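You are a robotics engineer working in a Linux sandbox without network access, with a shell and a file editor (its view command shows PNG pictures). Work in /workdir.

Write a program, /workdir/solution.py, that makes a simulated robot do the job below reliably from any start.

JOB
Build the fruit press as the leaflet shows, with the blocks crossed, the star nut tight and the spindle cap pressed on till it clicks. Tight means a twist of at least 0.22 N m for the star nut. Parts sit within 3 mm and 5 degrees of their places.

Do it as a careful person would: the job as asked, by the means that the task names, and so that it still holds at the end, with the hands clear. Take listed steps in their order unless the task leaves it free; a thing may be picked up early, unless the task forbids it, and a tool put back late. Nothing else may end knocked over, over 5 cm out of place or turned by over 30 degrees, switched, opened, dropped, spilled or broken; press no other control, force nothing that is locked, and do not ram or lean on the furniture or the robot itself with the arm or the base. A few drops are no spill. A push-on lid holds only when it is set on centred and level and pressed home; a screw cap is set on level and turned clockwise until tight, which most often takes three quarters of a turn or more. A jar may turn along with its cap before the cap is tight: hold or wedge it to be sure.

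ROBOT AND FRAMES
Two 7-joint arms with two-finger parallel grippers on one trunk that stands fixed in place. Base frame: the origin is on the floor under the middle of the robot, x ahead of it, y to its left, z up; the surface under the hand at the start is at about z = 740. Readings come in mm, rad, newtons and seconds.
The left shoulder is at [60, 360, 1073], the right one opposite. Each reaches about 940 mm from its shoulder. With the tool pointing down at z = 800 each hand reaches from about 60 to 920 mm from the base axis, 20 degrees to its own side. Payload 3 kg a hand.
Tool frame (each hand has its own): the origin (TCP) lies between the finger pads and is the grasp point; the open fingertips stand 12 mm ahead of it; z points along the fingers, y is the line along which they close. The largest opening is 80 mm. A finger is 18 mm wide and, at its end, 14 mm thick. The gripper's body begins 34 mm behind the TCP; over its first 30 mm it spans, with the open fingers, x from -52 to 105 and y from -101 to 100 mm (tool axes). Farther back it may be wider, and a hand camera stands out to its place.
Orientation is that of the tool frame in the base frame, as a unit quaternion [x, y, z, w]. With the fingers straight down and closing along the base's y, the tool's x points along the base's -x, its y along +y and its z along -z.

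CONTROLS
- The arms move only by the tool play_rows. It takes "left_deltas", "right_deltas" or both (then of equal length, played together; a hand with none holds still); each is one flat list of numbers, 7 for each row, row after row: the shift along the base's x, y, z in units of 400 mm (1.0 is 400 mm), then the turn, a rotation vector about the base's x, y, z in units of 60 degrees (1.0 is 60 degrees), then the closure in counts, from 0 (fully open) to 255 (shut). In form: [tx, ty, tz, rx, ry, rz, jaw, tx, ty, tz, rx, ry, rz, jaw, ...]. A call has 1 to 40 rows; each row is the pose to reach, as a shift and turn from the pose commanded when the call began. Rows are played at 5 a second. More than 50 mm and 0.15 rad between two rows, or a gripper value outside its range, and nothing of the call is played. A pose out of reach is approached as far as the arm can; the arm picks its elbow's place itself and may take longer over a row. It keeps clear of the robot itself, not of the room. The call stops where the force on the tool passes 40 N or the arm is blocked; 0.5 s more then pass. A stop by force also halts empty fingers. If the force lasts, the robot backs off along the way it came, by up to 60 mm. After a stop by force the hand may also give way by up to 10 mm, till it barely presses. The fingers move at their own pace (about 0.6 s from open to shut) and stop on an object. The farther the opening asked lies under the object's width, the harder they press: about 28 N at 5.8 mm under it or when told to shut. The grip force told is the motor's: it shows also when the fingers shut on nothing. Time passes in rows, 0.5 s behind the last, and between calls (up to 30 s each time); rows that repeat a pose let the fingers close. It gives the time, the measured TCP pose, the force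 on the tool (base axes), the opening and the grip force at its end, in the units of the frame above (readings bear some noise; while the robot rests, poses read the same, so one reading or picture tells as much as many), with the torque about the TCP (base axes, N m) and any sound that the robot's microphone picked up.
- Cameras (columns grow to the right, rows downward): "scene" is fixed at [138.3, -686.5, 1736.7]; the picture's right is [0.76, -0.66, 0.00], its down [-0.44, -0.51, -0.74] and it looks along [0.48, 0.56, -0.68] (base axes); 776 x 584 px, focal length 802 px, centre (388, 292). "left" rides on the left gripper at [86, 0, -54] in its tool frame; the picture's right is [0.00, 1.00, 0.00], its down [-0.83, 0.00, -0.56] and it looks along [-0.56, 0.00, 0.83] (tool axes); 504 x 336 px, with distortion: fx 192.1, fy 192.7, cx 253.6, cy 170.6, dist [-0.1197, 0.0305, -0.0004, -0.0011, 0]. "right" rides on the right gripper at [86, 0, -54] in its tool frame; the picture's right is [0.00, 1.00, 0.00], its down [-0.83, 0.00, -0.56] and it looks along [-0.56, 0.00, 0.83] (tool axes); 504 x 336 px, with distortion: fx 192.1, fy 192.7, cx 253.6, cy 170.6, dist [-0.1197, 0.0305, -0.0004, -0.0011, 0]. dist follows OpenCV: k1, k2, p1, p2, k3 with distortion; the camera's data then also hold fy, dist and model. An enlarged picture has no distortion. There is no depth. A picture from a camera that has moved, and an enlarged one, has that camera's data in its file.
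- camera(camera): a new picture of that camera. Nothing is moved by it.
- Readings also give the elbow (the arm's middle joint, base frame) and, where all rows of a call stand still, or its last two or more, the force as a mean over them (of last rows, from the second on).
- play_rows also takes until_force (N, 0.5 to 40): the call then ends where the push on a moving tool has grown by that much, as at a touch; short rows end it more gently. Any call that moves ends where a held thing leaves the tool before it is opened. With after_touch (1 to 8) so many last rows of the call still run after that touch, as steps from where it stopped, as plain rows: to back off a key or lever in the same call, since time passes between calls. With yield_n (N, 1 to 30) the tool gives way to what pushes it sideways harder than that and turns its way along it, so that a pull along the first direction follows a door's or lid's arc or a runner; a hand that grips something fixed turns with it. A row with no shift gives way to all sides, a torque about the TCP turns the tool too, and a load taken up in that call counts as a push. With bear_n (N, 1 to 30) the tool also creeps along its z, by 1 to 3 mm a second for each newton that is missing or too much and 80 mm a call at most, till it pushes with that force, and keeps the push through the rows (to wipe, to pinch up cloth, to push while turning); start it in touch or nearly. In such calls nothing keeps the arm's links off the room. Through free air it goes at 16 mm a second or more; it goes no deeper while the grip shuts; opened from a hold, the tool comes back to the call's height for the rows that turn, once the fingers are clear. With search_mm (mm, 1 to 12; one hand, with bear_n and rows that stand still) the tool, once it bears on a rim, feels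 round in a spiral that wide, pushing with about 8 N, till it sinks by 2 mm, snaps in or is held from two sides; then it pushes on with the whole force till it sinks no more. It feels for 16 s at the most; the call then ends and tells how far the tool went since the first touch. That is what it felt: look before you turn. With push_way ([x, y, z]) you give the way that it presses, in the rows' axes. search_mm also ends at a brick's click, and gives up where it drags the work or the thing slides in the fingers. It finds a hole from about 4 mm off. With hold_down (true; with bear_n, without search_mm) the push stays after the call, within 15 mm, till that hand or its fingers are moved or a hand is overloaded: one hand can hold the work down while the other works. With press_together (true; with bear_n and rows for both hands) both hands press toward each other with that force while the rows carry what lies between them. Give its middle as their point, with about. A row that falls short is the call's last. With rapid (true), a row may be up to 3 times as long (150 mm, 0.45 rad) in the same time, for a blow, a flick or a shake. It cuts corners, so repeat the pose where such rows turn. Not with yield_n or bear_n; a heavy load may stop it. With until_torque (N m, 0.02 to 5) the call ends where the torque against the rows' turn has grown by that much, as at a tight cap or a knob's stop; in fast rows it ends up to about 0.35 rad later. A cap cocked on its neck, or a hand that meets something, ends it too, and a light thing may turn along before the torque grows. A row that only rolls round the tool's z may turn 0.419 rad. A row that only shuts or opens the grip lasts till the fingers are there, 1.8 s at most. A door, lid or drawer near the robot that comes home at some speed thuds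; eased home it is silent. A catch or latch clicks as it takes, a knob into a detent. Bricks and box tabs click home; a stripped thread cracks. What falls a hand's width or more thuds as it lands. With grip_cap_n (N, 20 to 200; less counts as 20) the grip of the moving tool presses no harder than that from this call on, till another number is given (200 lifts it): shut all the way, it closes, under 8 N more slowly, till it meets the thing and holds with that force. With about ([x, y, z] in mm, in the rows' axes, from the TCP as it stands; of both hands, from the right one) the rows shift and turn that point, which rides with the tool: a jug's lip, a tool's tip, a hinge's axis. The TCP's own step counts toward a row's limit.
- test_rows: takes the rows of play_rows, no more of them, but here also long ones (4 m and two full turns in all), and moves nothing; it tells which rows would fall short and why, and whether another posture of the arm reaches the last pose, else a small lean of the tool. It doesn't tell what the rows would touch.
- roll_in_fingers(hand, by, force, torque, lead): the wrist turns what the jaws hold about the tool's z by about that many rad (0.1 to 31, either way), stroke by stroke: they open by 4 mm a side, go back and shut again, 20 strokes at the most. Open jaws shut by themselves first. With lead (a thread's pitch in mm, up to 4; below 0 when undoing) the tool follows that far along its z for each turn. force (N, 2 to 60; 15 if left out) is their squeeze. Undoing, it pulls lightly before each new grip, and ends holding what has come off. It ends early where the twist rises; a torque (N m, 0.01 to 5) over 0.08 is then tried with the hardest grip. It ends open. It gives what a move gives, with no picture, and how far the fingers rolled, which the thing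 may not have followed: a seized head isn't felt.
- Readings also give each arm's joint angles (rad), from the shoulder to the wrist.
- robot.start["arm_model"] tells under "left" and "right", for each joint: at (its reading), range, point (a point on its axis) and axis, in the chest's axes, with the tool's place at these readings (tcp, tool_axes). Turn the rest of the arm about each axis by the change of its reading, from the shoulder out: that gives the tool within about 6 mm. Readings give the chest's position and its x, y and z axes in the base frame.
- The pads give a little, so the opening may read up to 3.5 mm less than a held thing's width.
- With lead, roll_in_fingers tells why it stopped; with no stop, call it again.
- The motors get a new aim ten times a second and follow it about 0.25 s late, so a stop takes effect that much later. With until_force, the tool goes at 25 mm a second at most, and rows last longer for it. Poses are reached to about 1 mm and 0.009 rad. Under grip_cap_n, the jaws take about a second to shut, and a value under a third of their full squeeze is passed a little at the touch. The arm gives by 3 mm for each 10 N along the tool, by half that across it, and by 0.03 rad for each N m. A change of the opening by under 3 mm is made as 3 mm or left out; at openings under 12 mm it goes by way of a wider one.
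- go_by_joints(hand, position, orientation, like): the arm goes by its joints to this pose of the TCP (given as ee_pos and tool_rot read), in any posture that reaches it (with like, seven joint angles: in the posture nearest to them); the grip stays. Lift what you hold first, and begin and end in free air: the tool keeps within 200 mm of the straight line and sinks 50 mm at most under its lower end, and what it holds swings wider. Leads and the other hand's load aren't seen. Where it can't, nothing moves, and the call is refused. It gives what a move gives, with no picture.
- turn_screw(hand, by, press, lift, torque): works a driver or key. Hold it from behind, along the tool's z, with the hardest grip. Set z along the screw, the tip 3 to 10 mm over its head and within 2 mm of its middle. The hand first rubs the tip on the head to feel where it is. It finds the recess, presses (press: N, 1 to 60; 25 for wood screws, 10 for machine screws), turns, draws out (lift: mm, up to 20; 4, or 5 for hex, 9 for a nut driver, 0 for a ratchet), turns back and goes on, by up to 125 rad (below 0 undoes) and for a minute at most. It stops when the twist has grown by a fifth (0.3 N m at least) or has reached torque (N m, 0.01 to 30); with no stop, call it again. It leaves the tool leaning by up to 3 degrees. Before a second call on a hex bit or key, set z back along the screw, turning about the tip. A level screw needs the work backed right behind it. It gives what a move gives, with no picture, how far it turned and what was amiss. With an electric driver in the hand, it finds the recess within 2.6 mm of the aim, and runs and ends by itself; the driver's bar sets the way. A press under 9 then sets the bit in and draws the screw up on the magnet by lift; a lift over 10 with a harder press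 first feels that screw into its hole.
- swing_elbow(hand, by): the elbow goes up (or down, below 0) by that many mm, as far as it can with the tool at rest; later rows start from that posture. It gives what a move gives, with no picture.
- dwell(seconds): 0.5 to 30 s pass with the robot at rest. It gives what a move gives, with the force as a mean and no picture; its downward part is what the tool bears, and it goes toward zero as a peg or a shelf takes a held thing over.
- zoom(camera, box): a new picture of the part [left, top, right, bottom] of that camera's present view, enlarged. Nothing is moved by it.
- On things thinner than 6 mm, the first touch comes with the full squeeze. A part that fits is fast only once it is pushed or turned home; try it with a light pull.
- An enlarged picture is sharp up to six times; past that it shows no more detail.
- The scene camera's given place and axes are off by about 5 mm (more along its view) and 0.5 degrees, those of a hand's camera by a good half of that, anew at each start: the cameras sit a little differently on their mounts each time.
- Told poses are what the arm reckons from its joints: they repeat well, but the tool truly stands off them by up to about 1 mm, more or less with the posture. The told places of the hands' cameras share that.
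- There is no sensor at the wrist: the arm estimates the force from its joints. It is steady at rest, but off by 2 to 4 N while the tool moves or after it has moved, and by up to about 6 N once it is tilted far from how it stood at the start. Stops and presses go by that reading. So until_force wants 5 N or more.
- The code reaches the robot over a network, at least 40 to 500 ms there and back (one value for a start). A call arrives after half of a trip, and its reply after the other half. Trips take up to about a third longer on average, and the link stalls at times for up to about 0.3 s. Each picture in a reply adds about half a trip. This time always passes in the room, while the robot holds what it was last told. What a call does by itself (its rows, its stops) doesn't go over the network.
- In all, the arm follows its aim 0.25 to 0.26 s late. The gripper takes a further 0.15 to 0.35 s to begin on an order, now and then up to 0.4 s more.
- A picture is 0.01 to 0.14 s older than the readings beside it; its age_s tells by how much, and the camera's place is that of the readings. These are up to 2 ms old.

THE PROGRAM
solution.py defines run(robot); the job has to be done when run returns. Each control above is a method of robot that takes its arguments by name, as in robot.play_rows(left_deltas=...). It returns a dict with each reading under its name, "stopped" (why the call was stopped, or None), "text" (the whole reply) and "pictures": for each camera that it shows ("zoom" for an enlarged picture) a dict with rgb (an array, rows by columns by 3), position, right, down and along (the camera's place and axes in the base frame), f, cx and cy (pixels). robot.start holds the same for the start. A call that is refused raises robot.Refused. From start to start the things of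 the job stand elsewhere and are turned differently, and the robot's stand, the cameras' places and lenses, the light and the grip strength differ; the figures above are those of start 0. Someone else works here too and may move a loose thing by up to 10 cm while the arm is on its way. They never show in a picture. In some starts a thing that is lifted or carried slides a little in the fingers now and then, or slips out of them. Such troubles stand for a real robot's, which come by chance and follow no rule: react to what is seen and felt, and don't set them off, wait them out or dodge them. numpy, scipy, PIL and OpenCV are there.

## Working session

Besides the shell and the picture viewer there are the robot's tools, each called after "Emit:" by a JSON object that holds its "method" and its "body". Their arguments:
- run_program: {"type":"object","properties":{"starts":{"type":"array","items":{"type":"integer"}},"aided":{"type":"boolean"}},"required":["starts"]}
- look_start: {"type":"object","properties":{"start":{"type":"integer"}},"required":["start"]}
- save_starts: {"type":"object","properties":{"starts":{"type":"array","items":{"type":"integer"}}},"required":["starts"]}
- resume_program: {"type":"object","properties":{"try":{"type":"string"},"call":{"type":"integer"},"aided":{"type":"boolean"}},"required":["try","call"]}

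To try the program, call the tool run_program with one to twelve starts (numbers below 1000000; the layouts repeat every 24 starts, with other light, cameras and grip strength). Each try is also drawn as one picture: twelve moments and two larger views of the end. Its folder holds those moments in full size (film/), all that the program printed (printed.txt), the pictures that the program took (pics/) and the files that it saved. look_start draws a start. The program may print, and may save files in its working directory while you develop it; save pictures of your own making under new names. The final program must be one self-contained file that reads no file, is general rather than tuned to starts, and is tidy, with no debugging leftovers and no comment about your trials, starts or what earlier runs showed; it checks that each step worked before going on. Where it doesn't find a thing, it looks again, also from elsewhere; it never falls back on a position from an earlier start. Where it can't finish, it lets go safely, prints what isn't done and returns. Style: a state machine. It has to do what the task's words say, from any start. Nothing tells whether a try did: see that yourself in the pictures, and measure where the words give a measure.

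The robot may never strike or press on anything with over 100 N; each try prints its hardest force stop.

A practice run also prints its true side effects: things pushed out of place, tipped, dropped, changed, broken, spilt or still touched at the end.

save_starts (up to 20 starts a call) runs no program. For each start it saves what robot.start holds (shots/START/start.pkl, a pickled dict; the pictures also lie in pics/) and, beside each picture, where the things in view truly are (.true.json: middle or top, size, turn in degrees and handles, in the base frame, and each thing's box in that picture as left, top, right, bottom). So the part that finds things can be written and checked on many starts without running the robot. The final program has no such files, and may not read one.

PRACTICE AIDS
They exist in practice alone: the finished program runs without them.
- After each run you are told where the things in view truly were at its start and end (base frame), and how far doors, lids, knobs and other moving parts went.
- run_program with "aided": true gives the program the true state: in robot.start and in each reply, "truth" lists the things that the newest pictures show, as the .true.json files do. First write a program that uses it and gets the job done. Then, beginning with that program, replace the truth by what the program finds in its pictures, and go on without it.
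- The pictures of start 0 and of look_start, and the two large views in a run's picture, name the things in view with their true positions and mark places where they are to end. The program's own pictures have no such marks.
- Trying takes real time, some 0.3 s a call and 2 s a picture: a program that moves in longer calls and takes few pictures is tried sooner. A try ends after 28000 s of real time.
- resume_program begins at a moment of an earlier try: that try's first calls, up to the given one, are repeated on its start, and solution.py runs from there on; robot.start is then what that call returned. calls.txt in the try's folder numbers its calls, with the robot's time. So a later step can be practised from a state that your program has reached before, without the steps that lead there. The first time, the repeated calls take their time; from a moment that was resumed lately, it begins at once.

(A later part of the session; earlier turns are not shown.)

Emit:
{"method": "run_program", "body": {"starts": [24,25,26,27,28,29,30,31,32,33,34,35]}}

```text
start 24: the program ran to its end; ended at 1176 s after 561 calls; force stops 0; side effects: none; picture: runs/023_start24/film.png
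truly, at the start (base frame, mm): fruit press frame middle [744.0, 91.0, 833.0], turned -83.0 degrees; press stave middle [820.0, 490.0, 790.0], turned 0.0 degrees; press stave middle [820.0, 440.0, 790.0], turned 0.0 degrees; press stave middle [820.0, 390.0, 790.0], turned 0.0 degrees; press stave middle [820.0, 340.0, 790.0], turned 0.0 degrees; press stave middle [820.0, 290.0, 790.0], turned 0.0 degrees; press stave middle [745.0, 490.0, 790.0], turned 0.0 degrees; press stave middle [745.0, 440.0, 790.0], turned 0.0 degrees; press stave middle [745.0, 390.0, 790.0], turned 0.0 degrees; press stave middle [745.0, 340.0, 790.0], turned 0.0 degrees; press stave middle [745.0, 290.0, 790.0], turned 0.0 degrees; drain plate middle [800.0, -113.0, 753.0], turned -90.0 degrees; half plate middle [829.0, -240.0, 767.0], turned -90.0 degrees; press block middle [700.0, -113.0, 753.0], turned -90.0 degrees; half plate middle [749.0, -240.0, 767.0], turned -90.0 degrees; press block middle [635.0, -113.0, 753.0], turned -90.0 degrees
truly, at the end (base frame, mm): fruit press frame middle [621.0, 90.0, 833.0], turned -86.0 degrees; press stave middle [657.0, 138.0, 840.0], turned -32.0 degrees; press stave middle [575.0, 69.0, 840.0], turned 112.0 degrees; press stave middle [632.0, 35.0, 840.0], turned 4.0 degrees; press stave middle [573.0, 104.0, 840.0], turned 77.0 degrees; press stave middle [592.0, 133.0, 840.0], turned 40.0 degrees; press stave middle [679.0, 112.0, 840.0], turned 113.0 degrees; press stave middle [598.0, 43.0, 840.0], turned -32.0 degrees; press stave middle [623.0, 147.0, 840.0], turned 4.0 degrees; press stave middle [681.0, 77.0, 840.0], turned 76.0 degrees; press stave middle [663.0, 48.0, 840.0], turned 40.0 degrees; drain plate middle [628.0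, 91.0, 809.0], turned -86.0 degrees; half plate middle [651.0, 93.0, 827.0], turned -86.0 degrees; press block middle [627.0, 91.0, 859.0], turned 4.0 degrees; half plate middle [603.0, 89.0, 827.0], turned 94.0 degrees; press block middle [628.0, 92.0, 877.0], turned -86.0 degrees
insert: the stave doesn't go in
insert: the stave doesn't go in
The fruit press is built.
built 18 calls 561 t 1175.5

start 25: the program ran to its end; ended at 1534 s after 660 calls; force stops 0; side effects: none; picture: runs/023_start25/film.png
truly, at the start (base frame, mm): fruit press frame middle [735.0, 118.0, 833.0], turned -66.0 degrees; press stave middle [808.0, 486.0, 790.0], turned -3.0 degrees; press stave middle [805.0, 436.0, 790.0], turned -3.0 degrees; press stave middle [802.0, 386.0, 790.0], turned -3.0 degrees; press stave middle [799.0, 336.0, 790.0], turned -3.0 degrees; press stave middle [797.0, 286.0, 790.0], turned -3.0 degrees; press stave middle [733.0, 490.0, 790.0], turned -3.0 degrees; press stave middle [730.0, 440.0, 790.0], turned -3.0 degrees; press stave middle [727.0, 390.0, 790.0], turned -3.0 degrees; press stave middle [725.0, 340.0, 790.0], turned -3.0 degrees; press stave middle [722.0, 290.0, 790.0], turned -3.0 degrees; drain plate middle [804.0, -110.0, 753.0], turned -88.0 degrees; half plate middle [839.0, -236.0, 767.0], turned -88.0 degrees; press block middle [704.0, -114.0, 753.0], turned -88.0 degrees; half plate middle [759.0, -239.0, 767.0], turned -88.0 degrees; press block middle [640.0, -117.0, 753.0], turned -88.0 degrees
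truly, at the end (base frame, mm): fruit press frame middle [605.0, 96.0, 833.0], turned -84.0 degrees; press stave middle [639.0, 145.0, 840.0], turned -30.0 degrees; press stave middle [666.0, 84.0, 840.0], turned 76.0 degrees; press stave middle [605.0, 152.0, 840.0], turned 6.0 degrees; press stave middle [557.0, 108.0, 840.0], turned 78.0 degrees; press stave middle [573.0, 138.0, 840.0], turned 42.0 degrees; press stave middle [663.0, 119.0, 840.0], turned 114.0 degrees; press stave middle [583.0, 49.0, 840.0], turned -30.0 degrees; press stave middle [560.0, 74.0, 840.0], turned 114.0 degrees; press stave middle [616.0, 41.0, 840.0], turned 6.0 degrees; press stave middle [648.0, 54.0, 840.0], turned 42.0 degrees; drain plate middle [612.0, 96.0, 809.0], turned -79.0 degrees; half plate middle [635.0, 99.0, 827.0], turned -84.0 degrees; press block middle [611.0, 97.0, 859.0], turned 6.0 degrees; half plate middle [588.0, 95.0, 827.0], turned 96.0 degrees; press block middle [611.0, 97.0, 877.0], turned -84.0 degrees
pick: the right arm stopped on its way: stopped in row 5 (right hand): the held thing left the tool; the commanded pose is now the measured one
pick: the star nut is not where it was
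pick: the star nut is not where it was
pick: the star nut is not where it was
pick: the star nut is not where it was
pick: the star nut is not where it was
pick: the star nut is not where it was
pick: the star nut is not where it was
pick: the star nut is not where it was
pick: the star nut is not where it was
pick: the star nut is not where it was
pick: the star nut is not where it was
pick: the star nut is not where it was
pick: the star nut is not where it was
pick: the star nut is not where it was
pick: the star nut is not where it was
pick: the star nut is not where it was
pick: the star nut is not where it was
Not done: a star nut is not in place; a spindle cap is not in place; the star nut is not tight; the cap has not clicked
built 16 calls 660 t 1533.4

start 26: the program ran to its end; ended at 1151 s after 578 calls; force stops 0; side effects: none; picture: runs/023_start26/film.png
truly, at the start (base frame, mm): fruit press frame middle [740.0, -16.0, 833.0], turned -102.0 degrees; press stave middle [793.0, 348.0, 790.0], turned 3.0 degrees; press stave middle [795.0, 298.0, 790.0], turned 3.0 degrees; press stave middle [798.0, 248.0, 790.0], turned 3.0 degrees; press stave middle [800.0, 198.0, 790.0], turned 3.0 degrees; press stave middle [803.0, 148.0, 790.0], turned 3.0 degrees; press stave middle [718.0, 344.0, 790.0], turned 3.0 degrees; press stave middle [720.0, 294.0, 790.0], turned 3.0 degrees; press stave middle [723.0, 244.0, 790.0], turned 3.0 degrees; press stave middle [726.0, 195.0, 790.0], turned 3.0 degrees; press stave middle [728.0, 145.0, 790.0], turned 3.0 degrees; drain plate middle [794.0, -249.0, 753.0], turned -85.0 degrees; half plate middle [835.0, -373.0, 767.0], turned -85.0 degrees; press block middle [695.0, -258.0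, 753.0], turned -85.0 degrees; half plate middle [755.0, -380.0, 767.0], turned -85.0 degrees; press block middle [630.0, -264.0, 753.0], turned -85.0 degrees
truly, at the end (base frame, mm): fruit press frame middle [621.0, -32.0, 833.0], turned -102.0 degrees; press stave middle [683.0, -26.0, 840.0], turned -84.0 degrees; press stave middle [585.0, -70.0, 840.0], turned -48.0 degrees; press stave middle [615.0, -88.0, 840.0], turned -12.0 degrees; press stave middle [604.0, 18.0, 840.0], turned 24.0 degrees; press stave middle [650.0, -84.0, 840.0], turned 24.0 degrees; press stave middle [675.0, -60.0, 840.0], turned -120.0 degrees; press stave middle [638.0, 22.0, 840.0], turned -12.0 degrees; press stave middle [571.0, -39.0, 840.0], turned 96.0 degrees; press stave middle [578.0, -6.0, 840.0], turned 60.0 degrees; press stave middle [668.0, 5.0, 840.0], turned -48.0 degrees; drain plate middle [627.0, -34.0, 809.0], turned -73.0 degrees; half plate middle [650.0, -38.0, 827.0], turned -102.0 degrees; press block middle [628.0, -33.0, 859.0], turned 168.0 degrees; half plate middle [603.0, -28.0, 827.0], turned 78.0 degrees; press block middle [628.0, -33.0, 877.0], turned -102.0 degrees
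insert: the half plate doesn't go in
insert: the half plate doesn't go in
insert: the half plate doesn't go in
The fruit press is built.
built 18 calls 578 t 1151.4

start 27: the program ran to its end; ended at 1258 s after 679 calls; force stops 0; side effects: none; picture: runs/023_start27/film.png
truly, at the start (base frame, mm): fruit press frame middle [726.0, -51.0, 833.0], turned -92.0 degrees; press stave middle [820.0, 340.0, 790.0], turned 0.0 degrees; press stave middle [820.0, 290.0, 790.0], turned 0.0 degrees; press stave middle [820.0, 240.0, 790.0], turned 0.0 degrees; press stave middle [820.0, 190.0, 790.0], turned 0.0 degrees; press stave middle [820.0, 140.0, 790.0], turned 0.0 degrees; press stave middle [745.0, 340.0, 790.0], turned 0.0 degrees; press stave middle [745.0, 290.0, 790.0], turned 0.0 degrees; press stave middle [745.0, 240.0, 790.0], turned 0.0 degrees; press stave middle [745.0, 190.0, 790.0], turned 0.0 degrees; press stave middle [745.0, 140.0, 790.0], turned 0.0 degrees; drain plate middle [809.0, -257.0, 753.0], turned -94.0 degrees; half plate middle [831.0, -385.0, 767.0], turned -94.0 degrees; press block middle [710.0, -251.0, 753.0], turned -94.0 degrees; half plate middle [751.0, -380.0, 767.0], turned -94.0 degrees; press block middle [645.0, -247.0, 753.0], turned -94.0 degrees
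truly, at the end (base frame, mm): fruit press frame middle [630.0, -40.0, 833.0], turned -99.0 degrees; press stave middle [691.0, -32.0, 840.0], turned -81.0 degrees; press stave middle [580.0, -50.0, 840.0], turned 99.0 degrees; press stave middle [596.0, -81.0, 840.0], turned -46.0 degrees; press stave middle [626.0, -96.0, 840.0], turned -9.0 degrees; press stave middle [610.0, 9.0, 840.0], turned 27.0 degrees; press stave middle [675.0, -2.0, 840.0], turned -45.0 degrees; press stave middle [685.0, -67.0, 840.0], turned -117.0 degrees; press stave middle [644.0, 14.0, 840.0], turned -10.0 degrees; press stave middle [586.0, -16.0, 840.0], turned 62.0 degrees; press stave middle [661.0, -91.0, 840.0], turned 27.0 degrees; drain plate middle [636.0, -41.0, 809.0], turned -69.0 degrees; half plate middle [659.0, -45.0, 827.0], turned -99.0 degrees; press block middle [635.0, -41.0, 859.0], turned -11.0 degrees; half plate middle [612.0, -38.0, 827.0], turned 81.0 degrees; press block middle [635.0, -41.0, 877.0], turned -100.0 degrees
choose: the left arm stopped on its way: stopped in row 22 (left hand): the arm was blocked; the commanded pose is now the measured one
choose: the left arm stopped on its way: stopped in row 2 (left hand): the arm was blocked (forearm on something outside); the commanded pose is now the measured one
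choose: the left arm stopped on its way: stopped in row 3 (left hand): the arm was blocked; the commanded pose is now the measured one
insert: the spindle cap doesn't go in
insert: the spindle cap doesn't go in
insert: the spindle cap doesn't go in
insert: the spindle cap doesn't go in
insert: the spindle cap doesn't go in
insert: the spindle cap doesn't go in
insert: the spindle cap doesn't go in
insert: the spindle cap doesn't go in
insert: the spindle cap doesn't go in
insert: the spindle cap doesn't go in
insert: the spindle cap doesn't go in
Not done: a spindle cap is not in place; the cap has not clicked
built 17 calls 679 t 1258.0

start 28: the program ran to its end; ended at 1147 s after 534 calls; force stops 0; side effects: none; picture: runs/023_start28/film.png
truly, at the start (base frame, mm): fruit press frame middle [726.0, 108.0, 833.0], turned -92.0 degrees; press stave middle [820.0, 490.0, 790.0], turned 0.0 degrees; press stave middle [820.0, 440.0, 790.0], turned 0.0 degrees; press stave middle [820.0, 390.0, 790.0], turned 0.0 degrees; press stave middle [820.0, 340.0, 790.0], turned 0.0 degrees; press stave middle [820.0, 290.0, 790.0], turned 0.0 degrees; press stave middle [745.0, 490.0, 790.0], turned 0.0 degrees; press stave middle [745.0, 440.0, 790.0], turned 0.0 degrees; press stave middle [745.0, 390.0, 790.0], turned 0.0 degrees; press stave middle [745.0, 340.0, 790.0], turned 0.0 degrees; press stave middle [745.0, 290.0, 790.0], turned 0.0 degrees; drain plate middle [791.0, -105.0, 753.0], turned -84.0 degrees; half plate middle [834.0, -228.0, 767.0], turned -84.0 degrees; press block middle [692.0, -116.0, 753.0], turned -84.0 degrees; half plate middle [755.0, -237.0, 767.0], turned -84.0 degrees; press block middle [627.0,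 -123.0, 753.0], turned -84.0 degrees
truly, at the end (base frame, mm): fruit press frame middle [625.0, 59.0, 833.0], turned -94.0 degrees; press stave middle [685.0, 71.0, 840.0], turned 104.0 degrees; press stave middle [635.0, 115.0, 840.0], turned -5.0 degrees; press stave middle [626.0, 2.0, 840.0], turned -4.0 degrees; press stave middle [580.0, 80.0, 840.0], turned 68.0 degrees; press stave middle [683.0, 37.0, 840.0], turned 68.0 degrees; press stave middle [667.0, 101.0, 840.0], turned -40.0 degrees; press stave middle [595.0, 15.0, 840.0], turned -40.0 degrees; press stave middle [576.0, 44.0, 840.0], turned 104.0 degrees; press stave middle [602.0, 106.0, 840.0], turned 33.0 degrees; press stave middle [660.0, 10.0, 840.0], turned 31.0 degrees; drain plate middle [631.0, 58.0, 809.0], turned -73.0 degrees; half plate middle [655.0, 57.0, 827.0], turned -94.0 degrees; press block middle [630.0, 59.0, 859.0], turned 175.0 degrees; half plate middle [607.0, 61.0, 827.0], turned 85.0 degrees; press block middle [631.0, 59.0, 877.0], turned 86.0 degrees
The fruit press is built.
built 18 calls 534 t 1147.4

start 29: the program ran to its end; ended at 760 s after 399 calls; force stops 1, the hardest at 46 N; side effects: none; picture: runs/023_start29/film.png
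truly, at the start (base frame, mm): fruit press frame middle [745.0, -32.0, 833.0], turned -94.0 degrees; press stave middle [820.0, 340.0, 790.0], turned 0.0 degrees; press stave middle [820.0, 290.0, 790.0], turned 0.0 degrees; press stave middle [820.0, 240.0, 790.0], turned 0.0 degrees; press stave middle [820.0, 190.0, 790.0], turned 0.0 degrees; press stave middle [820.0, 140.0, 790.0], turned 0.0 degrees; press stave middle [745.0, 340.0, 790.0], turned 0.0 degrees; press stave middle [745.0, 290.0, 790.0], turned 0.0 degrees; press stave middle [745.0, 240.0, 790.0], turned 0.0 degrees; press stave middle [745.0, 190.0, 790.0], turned 0.0 degrees; press stave middle [745.0, 140.0, 790.0], turned 0.0 degrees; drain plate middle [805.0, -261.0, 753.0], turned -88.0 degrees; half plate middle [840.0, -387.0, 767.0], turned -88.0 degrees; press block middle [705.0, -265.0, 753.0], turned -88.0 degrees; half plate middle [760.0, -390.0, 767.0], turned -88.0 degrees; press block middle [640.0, -268.0, 753.0], turned -88.0 degrees
truly, at the end (base frame, mm): fruit press frame middle [634.0, -41.0, 833.0], turned -102.0 degrees; press stave middle [820.0, 340.0, 790.0], turned 0.0 degrees; press stave middle [820.0, 290.0, 790.0], turned 0.0 degrees; press stave middle [953.0, 310.0, 744.0], turned -25.0 degrees; press stave middle [627.0, -97.0, 840.0], turned -12.0 degrees; press stave middle [661.0, -94.0, 840.0], turned 23.0 degrees; press stave middle [745.0, 340.0, 790.0], turned 0.0 degrees; press stave middle [745.0, 290.0, 790.0], turned 0.0 degrees; press stave middle [651.0, 12.0, 840.0], turned -12.0 degrees; press stave middle [617.0, 9.0, 840.0], turned 23.0 degrees; press stave middle [591.0, -15.0, 840.0], turned 60.0 degrees; drain plate middle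 [640.0, -43.0, 809.0], turned -70.0 degrees; half plate middle [664.0, -48.0, 827.0], turned -101.0 degrees; press block middle [705.0, -265.0, 753.0], turned -88.0 degrees; half plate middle [617.0, -37.0, 827.0], turned 77.0 degrees; press block middle [640.0, -268.0, 753.0], turned -88.0 degrees
pick: the right arm stopped on its way: stopped in row 4 (right hand): the arm was blocked; the commanded pose is now the measured one
pick: the right arm stopped on its way: stopped in row 4 (right hand): the arm was blocked; the commanded pose is now the measured one
pick: the fingers met something over the drain plate
pick: the fingers met something over the drain plate
pick: the fingers met something over the drain plate
pick: the fingers met something over the drain plate
pick: the fingers met something over the drain plate
pick: the fingers met something over the drain plate
pick: the fingers met something over the drain plate
pick: the fingers met something over the drain plate
pick: the fingers met something over the drain plate
pick: the right arm stopped on its way: stopped in row 2 (right hand): the arm was blocked (forearm on something outside); the commanded pose is now the measured one
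pick: the right arm stopped on its way: stopped in row 2 (right hand): the arm was blocked (forearm on something outside); the commanded pose is now the measured one
pick: the right arm stopped on its way: stopped in row 2 (right hand): the arm was blocked (forearm on something outside); the commanded pose is now the measured one
insert: the half plate doesn't go in
insert: the stave doesn't go in
insert: the stave doesn't go in
insert: the stave doesn't go in
Not done: a stave is not in place; a stave is not in place; a stave is not in place; a stave is not in place; a stave is not in place; a block is not in place; a block is not in place; a washer is not in place; a star nut is not in place; a spindle cap is not in place; the star nut is not tight; the cap has not clicked
built 8 calls 399 t 760.2

start 30: the program ran to its end; ended at 1050 s after 579 calls; force stops 0; side effects: none; picture: runs/023_start30/film.png
truly, at the start (base frame, mm): fruit press frame middle [749.0, 178.0, 833.0], turned -74.0 degrees; press stave middle [820.0, 540.0, 790.0], turned 0.0 degrees; press stave middle [820.0, 490.0, 790.0], turned 0.0 degrees; press stave middle [820.0, 440.0, 790.0], turned 0.0 degrees; press stave middle [820.0, 390.0, 790.0], turned 0.0 degrees; press stave middle [820.0, 340.0, 790.0], turned 0.0 degrees; press stave middle [745.0, 540.0, 790.0], turned 0.0 degrees; press stave middle [745.0, 490.0, 790.0], turned 0.0 degrees; press stave middle [745.0, 440.0, 790.0], turned 0.0 degrees; press stave middle [745.0, 390.0, 790.0], turned 0.0 degrees; press stave middle [745.0, 340.0, 790.0], turned 0.0 degrees; drain plate middle [815.0, -36.0, 753.0], turned -92.0 degrees; half plate middle [840.0, -164.0, 767.0], turned -92.0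 degrees; press block middle [715.0, -33.0, 753.0], turned -92.0 degrees; half plate middle [760.0, -162.0, 767.0], turned -92.0 degrees; press block middle [650.0, -32.0, 753.0], turned -92.0 degrees
truly, at the end (base frame, mm): fruit press frame middle [641.0, 153.0, 833.0], turned -82.0 degrees; press stave middle [673.0, 204.0, 840.0], turned -28.0 degrees; press stave middle [639.0, 210.0, 840.0], turned -172.0 degrees; press stave middle [654.0, 99.0, 840.0], turned 7.0 degrees; press stave middle [701.0, 144.0, 840.0], turned 80.0 degrees; press stave middle [608.0, 195.0, 840.0], turned 44.0 degrees; press stave middle [620.0, 105.0, 840.0], turned -29.0 degrees; press stave middle [588.0, 64.0, 753.0], turned 83.0 degrees; press stave middle [596.0, 130.0, 840.0], turned 116.0 degrees; press stave middle [591.0, 164.0, 840.0], turned 80.0 degrees; press stave middle [685.0, 114.0, 840.0], turned 44.0 degrees; drain plate middle [647.0, 154.0, 809.0], turned -100.0 degrees; half plate middle [670.0, 157.0, 827.0], turned -82.0 degrees; press block middle [715.0, -33.0, 753.0], turned -92.0 degrees; half plate middle [624.0, 151.0, 827.0], turned 97.0 degrees; press block middle [650.0, -32.0, 753.0], turned -92.0 degrees
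the stave is 14 mm and 6 degrees off its seat
insert: the stave doesn't go in
insert: the stave doesn't go in
insert: the stave doesn't go in
pick: the jaws missed the stave
insert: the stave doesn't go in
insert: the stave doesn't go in
insert: the stave doesn't go in
no stave is in sight
no stave is in sight
Not done: a stave is not in place; a block is not in place; a block is not in place; a washer is not in place; a star nut is not in place; a spindle cap is not in place; the star nut is not tight; the cap has not clicked
built 12 calls 579 t 1050.2

start 31: the program ran to its end; ended at 1276 s after 553 calls; force stops 0; side effects: none; picture: runs/023_start31/film.png
truly, at the start (base frame, mm): fruit press frame middle [735.0, 60.0, 833.0], turned -90.0 degrees; press stave middle [820.0, 440.0, 790.0], turned 0.0 degrees; press stave middle [820.0, 390.0, 790.0], turned 0.0 degrees; press stave middle [820.0, 340.0, 790.0], turned 0.0 degrees; press stave middle [820.0, 290.0, 790.0], turned 0.0 degrees; press stave middle [820.0, 240.0, 790.0], turned 0.0 degrees; press stave middle [745.0, 440.0, 790.0], turned 0.0 degrees; press stave middle [745.0, 390.0, 790.0], turned 0.0 degrees; press stave middle [745.0, 340.0, 790.0], turned 0.0 degrees; press stave middle [745.0, 290.0, 790.0], turned 0.0 degrees; press stave middle [745.0, 240.0, 790.0], turned 0.0 degrees; drain plate middle [801.0, -148.0, 753.0], turned -90.0 degrees; half plate middle [830.0, -275.0, 767.0], turned -90.0 degrees; press block middle [701.0, -148.0, 753.0], turned -90.0 degrees; half plate middle [750.0, -275.0, 767.0], turned -90.0 degrees; press block middle [636.0, -148.0, 753.0], turned -90.0 degrees
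truly, at the end (base frame, mm): fruit press frame middle [623.0, 35.0, 833.0], turned -96.0 degrees; press stave middle [667.0, 76.0, 840.0], turned -42.0 degrees; press stave middle [636.0, 90.0, 840.0], turned -6.0 degrees; press stave middle [623.0, -21.0, 840.0], turned -6.0 degrees; press stave middle [578.0, 57.0, 840.0], turned 65.0 degrees; press stave middle [680.0, 11.0, 840.0], turned 66.0 degrees; press stave middle [684.0, 46.0, 840.0], turned -78.0 degrees; press stave middle [591.0, -7.0, 840.0], turned -42.0 degrees; press stave middle [574.0, 23.0, 840.0], turned 103.0 degrees; press stave middle [601.0, 83.0, 840.0], turned 30.0 degrees; press stave middle [657.0, -14.0, 840.0], turned 30.0 degrees; drain plate middle [630.0, 34.0, 809.0], turned -82.0 degrees; half plate middle [653.0, 32.0, 827.0], turned -96.0 degrees; press block middle [630.0, 35.0, 859.0], turned 174.0 degrees; half plate middle [606.0, 37.0, 827.0], turned 84.0 degrees; press block middle [630.0, 35.0, 877.0], turned 84.0 degrees
The fruit press is built.
built 18 calls 553 t 1275.9

start 32: the program ran to its end; ended at 1230 s after 612 calls; force stops 0; side effects: none; picture: runs/023_start32/film.png
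truly, at the start (base frame, mm): fruit press frame middle [747.0, 46.0, 833.0], turned -77.0 degrees; press stave middle [819.0, 436.0, 790.0], turned -1.0 degrees; press stave middle [818.0, 386.0, 790.0], turned -1.0 degrees; press stave middle [818.0, 336.0, 790.0], turned -1.0 degrees; press stave middle [818.0, 286.0, 790.0], turned -1.0 degrees; press stave middle [817.0, 236.0, 790.0], turned -1.0 degrees; press stave middle [744.0, 436.0, 790.0], turned -1.0 degrees; press stave middle [743.0, 386.0, 790.0], turned -1.0 degrees; press stave middle [743.0, 336.0, 790.0], turned -1.0 degrees; press stave middle [743.0, 286.0, 790.0], turned -1.0 degrees; press stave middle [742.0, 236.0, 790.0], turned -1.0 degrees; drain plate middle [810.0, -162.0, 753.0], turned -92.0 degrees; half plate middle [834.0, -290.0, 767.0], turned -92.0 degrees; press block middle [710.0, -158.0, 753.0], turned -92.0 degrees; half plate middle [754.0, -287.0, 767.0], turned -92.0 degrees; press block middle [645.0, -156.0, 753.0], turned -92.0 degrees
truly, at the end (base frame, mm): fruit press frame middle [614.0, 60.0, 833.0], turned -94.0 degrees; press stave middle [674.0, 73.0, 840.0], turned 104.0 degrees; press stave middle [624.0, 116.0, 840.0], turned -4.0 degrees; press stave middle [565.0, 46.0, 840.0], turned 104.0 degrees; press stave middle [671.0, 38.0, 840.0], turned 70.0 degrees; press stave middle [590.0, 107.0, 840.0], turned 32.0 degrees; press stave middle [655.0, 103.0, 840.0], turned -40.0 degrees; press stave middle [584.0, 17.0, 840.0], turned -40.0 degrees; press stave middle [616.0, 4.0, 840.0], turned -4.0 degrees; press stave middle [568.0, 80.0, 840.0], turned 68.0 degrees; press stave middle [650.0, 12.0, 840.0], turned 32.0 degrees; drain plate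 middle [619.0, 59.0, 809.0], turned -81.0 degrees; half plate middle [643.0, 58.0, 827.0], turned -94.0 degrees; press block middle [620.0, 59.0, 859.0], turned -4.0 degrees; half plate middle [595.0, 62.0, 827.0], turned 86.0 degrees; press block middle [620.0, 61.0, 877.0], turned -94.0 degrees
calibrate: the frame is not where it was
insert: the half plate doesn't go in
The fruit press is built.
built 18 calls 612 t 1230.0

start 33: the program ran to its end; ended at 522 s after 263 calls; force stops 2, the hardest at 40 N; side effects: none; picture: runs/023_start33/film.png
truly, at the start (base frame, mm): fruit press frame middle [727.0, -44.0, 833.0], turned -92.0 degrees; press stave middle [820.0, 340.0, 790.0], turned 0.0 degrees; press stave middle [820.0, 290.0, 790.0], turned 0.0 degrees; press stave middle [820.0, 240.0, 790.0], turned 0.0 degrees; press stave middle [820.0, 190.0, 790.0], turned 0.0 degrees; press stave middle [820.0, 140.0, 790.0], turned 0.0 degrees; press stave middle [745.0, 340.0, 790.0], turned 0.0 degrees; press stave middle [745.0, 290.0, 790.0], turned 0.0 degrees; press stave middle [745.0, 240.0, 790.0], turned 0.0 degrees; press stave middle [745.0, 190.0, 790.0], turned 0.0 degrees; press stave middle [745.0, 140.0, 790.0], turned 0.0 degrees; drain plate middle [800.0, -263.0, 753.0], turned -90.0 degrees; half plate middle [829.0, -390.0, 767.0], turned -90.0 degrees; press block middle [700.0, -263.0, 753.0], turned -90.0 degrees; half plate middle [749.0, -390.0, 767.0], turned -90.0 degrees; press block middle [635.0, -263.0, 753.0], turned -90.0 degrees
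truly, at the end (base frame, mm): fruit press frame middle [793.0, -17.0, 833.0], turned -94.0 degrees; press stave middle [820.0, 340.0, 790.0], turned 0.0 degrees; press stave middle [820.0, 290.0, 790.0], turned 0.0 degrees; press stave middle [820.0, 240.0, 790.0], turned 0.0 degrees; press stave middle [820.0, 190.0, 790.0], turned 0.0 degrees; press stave middle [820.0, 140.0, 790.0], turned 0.0 degrees; press stave middle [745.0, 340.0, 790.0], turned 0.0 degrees; press stave middle [745.0, 290.0, 790.0], turned 0.0 degrees; press stave middle [745.0, 240.0, 790.0], turned 0.0 degrees; press stave middle [745.0, 190.0, 790.0], turned 0.0 degrees; press stave middle [745.0, 140.0, 790.0], turned 0.0 degrees; drain plate middle [800.0, -263.0, 753.0], turned -90.0 degrees; half plate middle [829.0, -390.0, 767.0], turned -90.0 degrees; press block middle [700.0, -263.0, 753.0], turned -90.0 degrees; half plate middle [749.0, -390.0, 767.0], turned -90.0 degrees; press block middle [635.0, -263.0, 753.0], turned -90.0 degrees
: the held thing left the tool; the commanded pose is now the measured one
set_down: the left arm stopped on its way: stopped in row 3 (left hand): the held thing left the tool; the commanded pose is now the measured one
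set_down: the left arm stopped on its way: stopped in row 3 (left hand): the held thing left the tool; the commanded pose is now the measured one
set_down: the left arm stopped on its way: stopped in row 2 (left hand): the force on the tool passed its limit at 40 N (the readings are from after the stop); the commanded pose is now the measured one
set_down: the left arm stopped on its way: stopped in row 3 (left hand): the held thing left the tool; the commanded pose is now the measured one
set_down: the left arm stopped on its way: stopped in row 3 (left hand): the held thing left the tool; the commanded pose is now the measured one
set_down: the left arm stopped on its way: stopped in row 3 (left hand): the held thing left the tool; the commanded pose is now the measured one
set_down: the left arm stopped on its way: stopped in row 3 (left hand): the held thing left the tool; the commanded pose is now the measured one
set_down: the left arm stopped on its way: stopped in row 3 (left hand): the held thing left the tool; the commanded pose is now the measured one
set_down: the left arm stopped on its way: stopped in row 3 (left hand): the held thing left the tool; the commanded pose is now the measured one
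set_down: the left arm stopped on its way: stopped in row 3 (left hand): the held thing left the tool; the commanded pose is now the measured one
pick: the left arm stopped on its way: stopped in row 5 (left hand): the held thing left the tool; the commanded pose is now the measured one
set_down: the left arm stopped on its way: stopped in row 1 (left hand): the force on the tool passed its limit at 40 N (the readings are from after the stop); the commanded pose is now the measured one
Not done: a drain plate is not in place; a half plate is not in place; a half plate is not in place; a stave is not in place; a stave is not in place; a stave is not in place; a stave is not in place; a stave is not in place; a stave is not in place; a stave is not in place; a stave is not in place; a stave is not in place; a stave is not in place; a block is not in place; a block is not in place; a washer is not in place; a star nut is not in place; a spindle cap is not in place; the star nut is not tight; the cap has not clicked
built 0 calls 263 t 522.3

start 34: the program ran to its end; ended at 1110 s after 506 calls; force stops 0; side effects: none; picture: runs/023_start34/film.png
truly, at the start (base frame, mm): fruit press frame middle [737.0, 17.0, 833.0], turned -97.0 degrees; press stave middle [790.0, 393.0, 790.0], turned 0.0 degrees; press stave middle [790.0, 343.0, 790.0], turned 0.0 degrees; press stave middle [790.0, 293.0, 790.0], turned 0.0 degrees; press stave middle [790.0, 243.0, 790.0], turned 0.0 degrees; press stave middle [790.0, 193.0, 790.0], turned 0.0 degrees; press stave middle [715.0, 393.0, 790.0], turned 0.0 degrees; press stave middle [715.0, 343.0, 790.0], turned 0.0 degrees; press stave middle [715.0, 293.0, 790.0], turned 0.0 degrees; press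 stave middle [715.0, 243.0, 790.0], turned 0.0 degrees; press stave middle [715.0, 193.0, 790.0], turned 0.0 degrees; drain plate middle [806.0, -186.0, 753.0], turned -87.0 degrees; half plate middle [842.0, -311.0, 767.0], turned -87.0 degrees; press block middle [706.0, -191.0, 753.0], turned -87.0 degrees; half plate middle [762.0, -315.0, 767.0], turned -87.0 degrees; press block middle [641.0, -195.0, 753.0], turned -87.0 degrees
truly, at the end (base frame, mm): fruit press frame middle [644.0, 7.0, 833.0], turned -99.0 degrees; press stave middle [700.0, -19.0, 840.0], turned -117.0 degrees; press stave middle [610.0, -33.0, 840.0], turned -46.0 degrees; press stave middle [641.0, -49.0, 840.0], turned -9.0 degrees; press stave middle [625.0, 57.0, 840.0], turned 27.0 degrees; press stave middle [861.0, 192.0, 780.0], turned 175.0 degrees; press stave middle [706.0, 15.0, 840.0], turned -81.0 degrees; press stave middle [659.0, 61.0, 840.0], turned -10.0 degrees; press stave middle [594.0, -3.0, 840.0], turned 99.0 degrees; press stave middle [675.0, -44.0, 840.0], turned 27.0 degrees; press stave middle [601.0, 32.0, 840.0], turned 63.0 degrees; drain plate middle [651.0, 6.0, 809.0], turned -68.0 degrees; half plate middle [674.0, 2.0, 827.0], turned -99.0 degrees; press block middle [706.0, -191.0, 753.0], turned -87.0 degrees; half plate middle [626.0, 10.0, 827.0], turned 81.0 degrees; press block middle [641.0, -195.0, 753.0], turned -87.0 degrees
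insert: the left arm stopped on its way: stopped in row 6 (left hand): the held thing left the tool; the commanded pose is now the measured one
pick: the stave is not where it was
no stave is in sight
no stave is in sight
no stave is in sight
no stave is in sight
Not done: a stave is not in place; a block is not in place; a block is not in place; a washer is not in place; a star nut is not in place; a spindle cap is not in place; the star nut is not tight; the cap has not clicked
built 12 calls 506 t 1110.2

start 35: the program ran to its end; ended at 1317 s after 592 calls; force stops 0; side effects: none; picture: runs/023_start35/film.png
truly, at the start (base frame, mm): fruit press frame middle [745.0, 46.0, 833.0], turned -95.0 degrees; press stave middle [788.0, 444.0, 790.0], turned 2.0 degrees; press stave middle [790.0, 394.0, 790.0], turned 2.0 degrees; press stave middle [792.0, 344.0, 790.0], turned 2.0 degrees; press stave middle [794.0, 294.0, 790.0], turned 2.0 degrees; press stave middle [795.0, 244.0, 790.0], turned 2.0 degrees; press stave middle [713.0, 442.0, 790.0], turned 2.0 degrees; press stave middle [715.0, 392.0, 790.0], turned 2.0 degrees; press stave middle [717.0, 342.0, 790.0], turned 2.0 degrees; press stave middle [719.0, 292.0, 790.0], turned 2.0 degrees; press stave middle [720.0, 242.0, 790.0], turned 2.0 degrees; drain plate middle [817.0, -149.0, 753.0], turned -89.0 degrees; half plate middle [849.0, -275.0, 767.0], turned -89.0 degrees; press block middle [717.0, -151.0, 753.0], turned -89.0 degrees; half plate middle [769.0, -277.0, 767.0], turned -89.0 degrees; press block middle [652.0, -153.0, 753.0], turned -89.0 degrees
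truly, at the end (base frame, mm): fruit press frame middle [605.0, 55.0, 833.0], turned -90.0 degrees; press stave middle [664.0, 72.0, 840.0], turned 109.0 degrees; press stave middle [643.0, 101.0, 840.0], turned -37.0 degrees; press stave middle [610.0, 111.0, 840.0], turned -1.0 degrees; press stave middle [557.0, 72.0, 840.0], turned 72.0 degrees; press stave middle [577.0, 101.0, 840.0], turned 36.0 degrees; press stave middle [578.0, 10.0, 840.0], turned -37.0 degrees; press stave middle [558.0, 38.0, 840.0], turned 108.0 degrees; press stave middle [610.0, 0.0, 840.0], turned 0.0 degrees; press stave middle [664.0, 38.0, 840.0], turned 71.0 degrees; press stave middle [644.0, 10.0, 840.0], turned 36.0 degrees; drain plate middle [611.0, 55.0, 809.0], turned -74.0 degrees; half plate middle [635.0, 55.0, 827.0], turned -90.0 degrees; press block middle [610.0, 55.0, 859.0], turned 0.0 degrees; half plate middle [586.0, 55.0, 827.0], turned 90.0 degrees; press block middle [611.0, 56.0, 877.0], turned -90.0 degrees
pick: the fingers met something over the stave
The fruit press is built.
built 18 calls 592 t 1316.6
```

```bash
cd /workdir; for d in runs/023_*; do echo "--- $d g=$(grep -o ' g[23][0-9] ' $d/log.txt | sort | uniq -c | sort -rn | head -1 | awk '{print $2}')"; awk '/^== /{s=$2" "$3} /^!!|EXTRA/{print s, $0}' $d/log.txt | sed 's/; the commanded.*//; s/stopped on its way: stopped in row//; s/(left hand)//; s/(right hand)//' | cut -c1-150 | awk '{k=$4$5$6$7$8} k!=p||/SLID/{print} {p=k}' | head -16; done
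```

```text
--- runs/023_start24 g=g33
INSERT #300 !! insert: the stave doesn't go in
PRESS #552     EXTRA ['heard: snap']
LEAVE #558 !! The fruit press is built.
--- runs/023_start25 g=g31
PICK #51 !! pick: the right arm  5 : the held thing left the tool
PICK #403 !! pick: the star nut is not where it was
LEAVE #656 !! Not done: a star nut is not in place; a spindle cap is not in place; the star nut is not tight; the cap has not clicked
--- runs/023_start26 g=g30
INSERT #105 !! insert: the half plate doesn't go in
SET_DOWN #129 !! SLID? 132 half plate (0.4 -2.3 2.0|-4.9 -0.1 0.1)
SET_DOWN #129 !! SLID? 134 half plate (0.3 -2.5 2.0|-4.1 -0.6 0.1)
PRESS #569     EXTRA ['heard: snap']
LEAVE #575 !! The fruit press is built.
--- runs/023_start27 g=
INSERT #156 !! SLID? 158 stave (-0.1 0.2 2.6|0.1 0.3 0.0)
INSERT #236 !! SLID? 239 stave (0.3 -0.0 2.2|-0.1 -0.1 -0.2)
CHOOSE #359     EXTRA ['the left forearm leant on something, up to 13 N: ', 'stops so far: 1']
CHOOSE #359 !! choose: the left arm  22 : the arm was blocked
CHOOSE #360     EXTRA ['the left forearm leant on something, up to 39 N: ', 'hardest press of base, trunk or arm so far: 38 N', 'stops so far: 2']
CHOOSE #360 !! choose: the left arm  2 : the arm was blocked (forearm on something outside)
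CHOOSE #361     EXTRA ['the left forearm leant on something, up to 42 N: ', 'hardest press of base, trunk or arm so far: 38 N', 'stops so far: 3']
CHOOSE #361 !! choose: the left arm  3 : the arm was blocked
PICK #362     EXTRA ['the left forearm leant on something, up to 24 N: ', 'hardest press of base, trunk or arm so far: 38 N', 'stops so far: 3']
PICK #400     EXTRA ['hardest press of base, trunk or arm so far: 38 N', 'stops so far: 3']
INSERT #540 !! insert: the spindle cap doesn't go in
RECOVER #545     EXTRA ['hardest press of base, trunk or arm so far: 38 N', 'stops so far: 3']
INSERT #546 !! insert: the spindle cap doesn't go in
RECOVER #551     EXTRA ['hardest press of base, trunk or arm so far: 38 N', 'stops so far: 3']
INSERT #552 !! insert: the spindle cap doesn't go in
RECOVER #558     EXTRA ['hardest press of base, trunk or arm so far: 38 N', 'stops so far: 3']
--- runs/023_start28 g=g23
PRESS #525     EXTRA ['heard: snap']
LEAVE #531 !! The fruit press is built.
--- runs/023_start29 g=g37
PICK #38     EXTRA ['the right forearm leant on something, up to 17 N: ', 'stops so far: 1']
PICK #38 !! pick: the right arm  4 : the arm was blocked
RECOVER #42     EXTRA ['stops so far: 1']
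PICK #43     EXTRA ['the right forearm leant on something, up to 11 N: ', 'stops so far: 2']
PICK #43 !! pick: the right arm  4 : the arm was blocked
RECOVER #46     EXTRA ['stops so far: 2']
PICK #47     EXTRA ['the right forearm leant on something, up to 4 N: ', 'stops so far: 2']
PICK #47 !! pick: the fingers met something over the drain plate
RECOVER #52     EXTRA ['the right forearm leant on something, up to 13 N: ', 'hardest press of base, trunk or arm so far: 42 N', 'stops so far: 3']
PICK #53     EXTRA ['hardest press of base, trunk or arm so far: 42 N', 'stops so far: 3']
PICK #53     EXTRA ['the right forearm leant on something, up to 51 N: ', 'hardest press of base, trunk or arm so far: 42 N', 'stops so far: 4']
PICK #53 !! pick: the fingers met something over the drain plate
RECOVER #58     EXTRA ['the right forearm leant on something, up to 6 N: ', 'hardest press of base, trunk or arm so far: 42 N', 'stops so far: 4']
PICK #59     EXTRA ['hardest press of base, trunk or arm so far: 42 N', 'stops so far: 4']
PICK #59     EXTRA ['the right forearm leant on something, up to 14 N: ', 'hardest press of base, trunk or arm so far: 42 N', 'stops so far: 5']
PICK #59 !! pick: the fingers met something over the drain plate
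--- runs/023_start30 g=g33
INSERT #167 !! SLID? 169 stave (1.4 0.3 3.3|0.5 -0.4 -0.5)
INSERT #256 !! SLID? 259 stave (0.9 0.5 2.6|0.7 -0.8 -0.1)
VERIFY #333 !! the stave is 14 mm and 6 degrees off its seat
INSERT #345 !! insert: the stave doesn't go in
INSERT #356 !! SLID? 359 stave (2.7 -0.1 -1.9|0.1 -7.0 -0.1)
INSERT #356 !! SLID? 361 stave (-7.9 -0.2 8.5|-0.2 5.2 -0.2)
INSERT #356 !! insert: the stave doesn't go in
SET_DOWN #374 !! SLID? 377 stave (-10.5 0.3 6.6|0.3 7.2 0.4)
SET_DOWN #374 !! SLID? 379 stave (18.8 -0.0 13.4|-0.0 -14.1 -0.0)
PICK #407 !! pick: the jaws missed the stave
INSERT #457 !! SLID? 460 stave (1.5 -0.6 5.8|-0.3 1.0 0.1)
INSERT #457 !! SLID? 462 stave (2.6 -0.1 5.4|0.0 0.0 0.3)
INSERT #457 !! insert: the stave doesn't go in
CHOOSE #518 !! no stave is in sight
LEAVE #574 !! Not done: a stave is not in place; a block is not in place; a block is not in place; a washer is not in place; a star nut is not in plac
--- runs/023_start31 g=g29
PRESS #544     EXTRA ['heard: snap']
LEAVE #550 !! The fruit press is built.
--- runs/023_start32 g=g39
CALIBRATE #12 !! calibrate: the frame is not where it was
INSERT #130 !! insert: the half plate doesn't go in
INSERT #160 !! SLID? 162 stave (0.0 0.5 2.8|0.5 0.1 0.1)
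PRESS #603     EXTRA ['heard: snap']
LEAVE #609 !! The fruit press is built.
--- runs/023_start33 g=g20
SET_DOWN #49 !! set_down: the left arm  3 : the held thing left the tool
SET_DOWN #61 !! set_down: the left arm  1 : the held thing left the tool
SET_DOWN #72 !! set_down: the left arm  3 : the held thing left the tool
SET_DOWN #151     EXTRA ['stops so far: 1, the hardest at 40 N']
SET_DOWN #151 !! set_down: the left arm  2 : the force on the tool passed its limit at 40 N (the readings are from after the stop)
RECOVER #152     EXTRA ['stops so far: 1, the hardest at 40 N']
SET_DOWN #162 !! set_down: the left arm  3 : the held thing left the tool
RECOVER #163     EXTRA ['stops so far: 1, the hardest at 40 N']
SET_DOWN #173 !! set_down: the left arm  3 : the held thing left the tool
RECOVER #174     EXTRA ['stops so far: 1, the hardest at 40 N']
SET_DOWN #187 !! set_down: the left arm  3 : the held thing left the tool
RECOVER #188     EXTRA ['stops so far: 1, the hardest at 40 N']
SET_DOWN #198 !! set_down: the left arm  3 : the held thing left the tool
RECOVER #199     EXTRA ['stops so far: 1, the hardest at 40 N']
SET_DOWN #209 !! set_down: the left arm  3 : the held thing left the tool
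RECOVER #210     EXTRA ['stops so far: 1, the hardest at 40 N']
--- runs/023_start34 g=g35
INSERT #177 !! insert: the left arm  6 : the held thing left the tool
PICK #180 !! pick: the stave is not where it was
CHOOSE #387 !! no stave is in sight
LEAVE #503 !! Not done: a stave is not in place; a block is not in place; a block is not in place; a washer is not in place; a star nut is not in plac
--- runs/023_start35 g=g32
PICK #260 !! pick: the fingers met something over the stave
PRESS #583     EXTRA ['heard: snap']
LEAVE #589 !! The fruit press is built.
```

```bash
cd /workdir; f(){ grep -v -E "fit #|EXTRA|SEAT" runs/023_start$1/log.txt | awk -v a=$2 -v b=$3 '{if(match($0,/#[0-9]+/)){n=substr($0,RSTART+1,RLENGTH-1)+0} if(n>=a&&n<=b)print}' | sed 's/ T\[[^]]*\]//' | cut -c1-${4:-170}; }; declare -f f > dev/f.sh; f 27 338 366; echo; f 29 22 46; grep -c . runs/023_start29/log.txt; for s in 24 25 26 27 28 29 30 31 32 33 34 35; do echo $s $(grep -o 'E\[[^]]*\]' runs/023_start$s/log.txt | tr -d 'E[]' | awk '{print $3}' | sort -n | head -3) $(grep -c swing_elbow runs/023_start$s/log.txt); done
```

```text
  #338 t636 l rows 2  -> [816.5, 341.1, 886.9] F[-1.9, 1.7, -0.5] w16.4 g0 E[ 329  366 1258]  
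  #340 t638 l rows 3  -> [815.8, 340.1, 849.7] F[-3.1, -0.2, 0.3] w16.4 g0 E[ 343  359 1237]  
  #342 t640 l rows 7 {'until_force': 8} -> [816.1, 340.4, 827.1] F[0.1, 0.6, -1.0] w16.4 g0 E[ 351  357 1222]  
  #344 t642 l rows 3  -> [816.1, 340.4, 827.0] F[0.2, 0.6, -1.0] w7.3 g45 E[ 351  357 1222]  
  #345 t643 l rows 5  -> [816.3, 340.6, 852.9] F[-2.0, 2.3, -1.4] w7.3 g45 E[ 342  361 1238]  
== INSERT #345 t643 cpu138
  #346 t649 l rows 26  -> [673.2, 149.5, 971.9] F[-1.3, 2.2, 1.2] w7.3 g45 E[ 354  241 1152]  
  #347 t653 l rows 17  -> [688.9, -30.0, 972.3] F[0.9, -0.2, -1.2] w7.3 g44 E[ 240  193 1289]  
  #348 t654 l rows 2  -> [690.5, -29.2, 952.3] F[-0.7, -0.7, -0.9] w7.3 g44 E[ 246  190 1280]  
  #350 t656 l rows 5  -> [690.0, -29.8, 934.6] F[-1.2, 0.7, -2.5] w7.3 g45 E[ 250  187 1274]  
  #352 t658 l rows 2  -> [690.8, -28.9, 934.5] F[-0.1, 1.3, -1.3] w7.3 g45 E[ 250  186 1274]  
  #353 t658 l rows 2  -> [689.1, -29.4, 934.8] F[0.1, 0.0, -1.9] w7.3 g45 E[ 250  186 1275]  
  #354 t659 l rows 2  -> [690.6, -29.1, 934.4] F[-0.9, -0.4, -1.3] w7.3 g45 E[ 250  187 1274]  
  #355 t662 l rows 9 {'until_force': 9} -> [690.3, -28.7, 927.1] F[0.1, -0.3, -1.0] w7.3 g45 E[ 252  186 1271]  
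  #356 t665 l rows 14 {'until_force': 9} -> [690.8, -29.2, 877.9] F[0.1, 0.4, 1.9] w7.3 g45 E[ 265  175 1247] row 14 (left hand): the force on the tool changed by as muc 
   LETGO stave (-0.1 0.6 0.1|-0.0 0.3 -0.1) roll 1.33 2.01 stretch 585
  #357 t667 l rows 3  -> [690.8, -29.2, 877.9] F[0.0, 0.5, 1.5] w16.4 g0 E[ 265  175 1247]  
== VERIFY #357 t667 cpu139
  #358 t669 l rows 8  -> [689.5, -38.1, 985.4] F[-2.5, 0.0, 0.2] w16.4 g0 E[ 247  159 1250]  
== CHOOSE #359 t669 cpu139
  #360 t675 l rows 22  -> [454.4, 414.1, 1053.1] F[-0.4, 1.2, -1.9] w16.4 g0 E[   0  535 1342] row 22 (left hand): the arm was blocked; the commanded pose 
!! choose: the left arm stopped on its way: stopped in row 22 (left hand): the arm was blocked; the commanded pose is now the measured one
== RECOVER #360 t675 cpu140
== CHOOSE #360 t675 cpu140
  #361 t676 l rows 4  -> [452.4, 416.2, 1053.2] F[-1.3, 1.4, -0.2] w16.4 g0 E[  -4  521 1350] row 2 (left hand): the arm was blocked (forearm on somethin 
!! choose: the left arm stopped on its way: stopped in row 2 (left hand): the arm was blocked (forearm on something outside); the commanded pose is now the measured one
== RECOVER #361 t676 cpu140
== CHOOSE #361 t676 cpu140
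  #362 t678 l rows 3  -> [440.8, 438.9, 1056.8] F[0.8, 1.3, -0.8] w16.4 g0 E[ -23  535 1336] row 3 (left hand): the arm was blocked; the commanded pose  
!! choose: the left arm stopped on its way: stopped in row 3 (left hand): the arm was blocked; the commanded pose is now the measured one
== RECOVER #362 t678 cpu140
== CHOOSE #362 t678 cpu140
== PICK #362 t678 cpu140 block right grip 0 (710.3 -251.7 742.0|-0.0 -0.0 86.4) -> (0.0 -0.0 110.0|0.0 -0.0 -90.0) cost 1.1
  #363 t681 r rows 12  -> [709.1, -240.3, 821.5] F[-2.0, 0.3, -1.9] w37.2 g0 E[ 320 -269 1248]  
  #365 t686 r rows 3  -> [709.9, -238.5, 783.6] F[-0.3, 0.6, 0.7] w37.2 g0 E[ 333 -264 1225]  

  #22 t76 r rows 9  -> [750.4, -29.0, 992.3] F[-2.0, 1.1, 0.0] w80.0 g0 E[ 294 -179 1212]  
   mount (1.4 0.7 -6.1|0.1 0.0 0.0) frame (750.2 -30.8 739.2|-0.0 0.0 -94.4)
== CHOOSE #23 t76 cpu46
== PICK #23 t76 cpu46 frame right grip 2 (750.2 -30.8 739.2|-0.0 0.0 -94.4) -> (638.8 -42.4 742.0|0.0 -0.0 -102.4) cost 0.0
  #24 t90 r rows 23  -> [750.4, -31.5, 967.1] F[0.0, 1.8, 2.8] w43.9 g0 E[ 262 -166 1241]  
  #25 t92 r rows 4  -> [750.3, -32.4, 964.3] F[-1.2, 2.1, 4.0] w43.9 g0 E[ 251 -178 1266]  
  #27 t100 r rows 3  -> [750.6, -32.2, 944.0] F[-2.9, 2.8, 5.0] w43.9 g0 E[ 255 -175 1258]  
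  #29 t104 r rows 11 {'until_force': 8} -> [749.7, -31.9, 904.9] F[-1.1, 1.8, 4.3] w43.9 g0 E[ 263 -168 1242]  
  #31 t106 r rows 3  -> [749.7, -31.8, 905.0] F[-1.1, 1.9, 4.2] w13.7 g37 E[ 263 -168 1242]  
  #32 t108 r rows 5  -> [749.9, -31.2, 931.4] F[-0.4, 2.2, -19.9] w13.7 g37 E[ 258 -174 1254]  
== SET_DOWN #32 t108 cpu53
  #33 t111 r rows 6  -> [638.9, -44.4, 950.4] F[-0.6, 1.4, -20.0] w13.7 g37 E[ 179 -184 1321]  
  #34 t112 r rows 2  -> [638.8, -44.7, 928.0] F[-1.2, 1.0, -20.7] w13.7 g37 E[ 185 -177 1312]  
  #35 t116 r rows 20 {'until_force': 20} -> [638.7, -42.9, 906.0] F[-1.5, 0.5, -14.6] w13.7 g37 E[ 192 -169 1303] row 17 (right hand): the force on the tool changed by as
  #36 t119 r rows 3  -> [638.5, -43.0, 904.7] F[-0.7, 1.8, 4.7] w43.7 g0 E[ 193 -169 1302]  
  #37 t120 r rows 5  -> [638.6, -43.3, 949.2] F[0.9, 0.8, 3.5] w43.7 g0 E[ 183 -187 1321]  
== CHOOSE #38 t120 cpu55
== PICK #38 t120 cpu55 drain plate right grip 0 (802.9 -256.7 742.0|0.0 0.0 -0.0) -> (0.0 0.0 59.5|0.0 -0.0 120.0) cost 0.8
  #39 t125 r rows 10  -> [801.2, -256.4, 955.2] F[-0.5, -0.1, 3.3] w35.8 g0 E[ 287 -194 1240]  
  #40 t126 r rows 5  -> [801.8, -255.9, 822.2] F[-1.4, 2.2, 3.6] w35.8 g0 E[ 316 -183 1172]  
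  #42 t129 r rows 4  -> [803.1, -258.7, 784.3] F[-1.7, 1.4, 5.8] w35.8 g0 E[ 325 -185 1148] row 4 (right hand): the arm was blocked; the commanded pose 
!! pick: the right arm stopped on its way: stopped in row 4 (right hand): the arm was blocked; the commanded pose is now the measured one
== RECOVER #42 t129 cpu55
  #43 t133 r rows 17  -> [802.8, -258.6, 1010.4] F[-1.9, 2.2, 5.3] w35.8 g0 E[ 278 -204 1260]  
== CHOOSE #43 t133 cpu55
== PICK #43 t133 cpu55 drain plate right grip 0 (804.2 -258.8 742.9|0.0 0.0 -0.0) -> (-0.0 0.0 59.5|0.0 -0.0 120.0) cost 0.8
  #44 t135 r rows 6  -> [802.9, -258.2, 822.5] F[-1.8, 0.2, 6.0] w35.8 g0 E[ 318 -186 1173]  
  #46 t137 r rows 4  -> [803.8, -258.0, 783.8] F[-1.2, 2.0, 5.1] w35.8 g0 E[ 327 -187 1148] row 4 (right hand): the arm was blocked; the commanded pose 
!! pick: the right arm stopped on its way: stopped in row 4 (right hand): the arm was blocked; the commanded pose is now the measured one
== RECOVER #46 t137 cpu56
1065
24 1118 1118 1135 3
25 1134 1135 1135 26
26 1080 1081 1092 3
27 1094 1095 1110 4
28 1087 1088 1099 4
29 1146 1146 1146 2
30 1124 1124 1133 9
31 1100 1100 1119 5
32 1065 1065 1079 3
33 1183 1191 1193 0
34 1139 1139 1152 7
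35 1128 1128 1137 6
```

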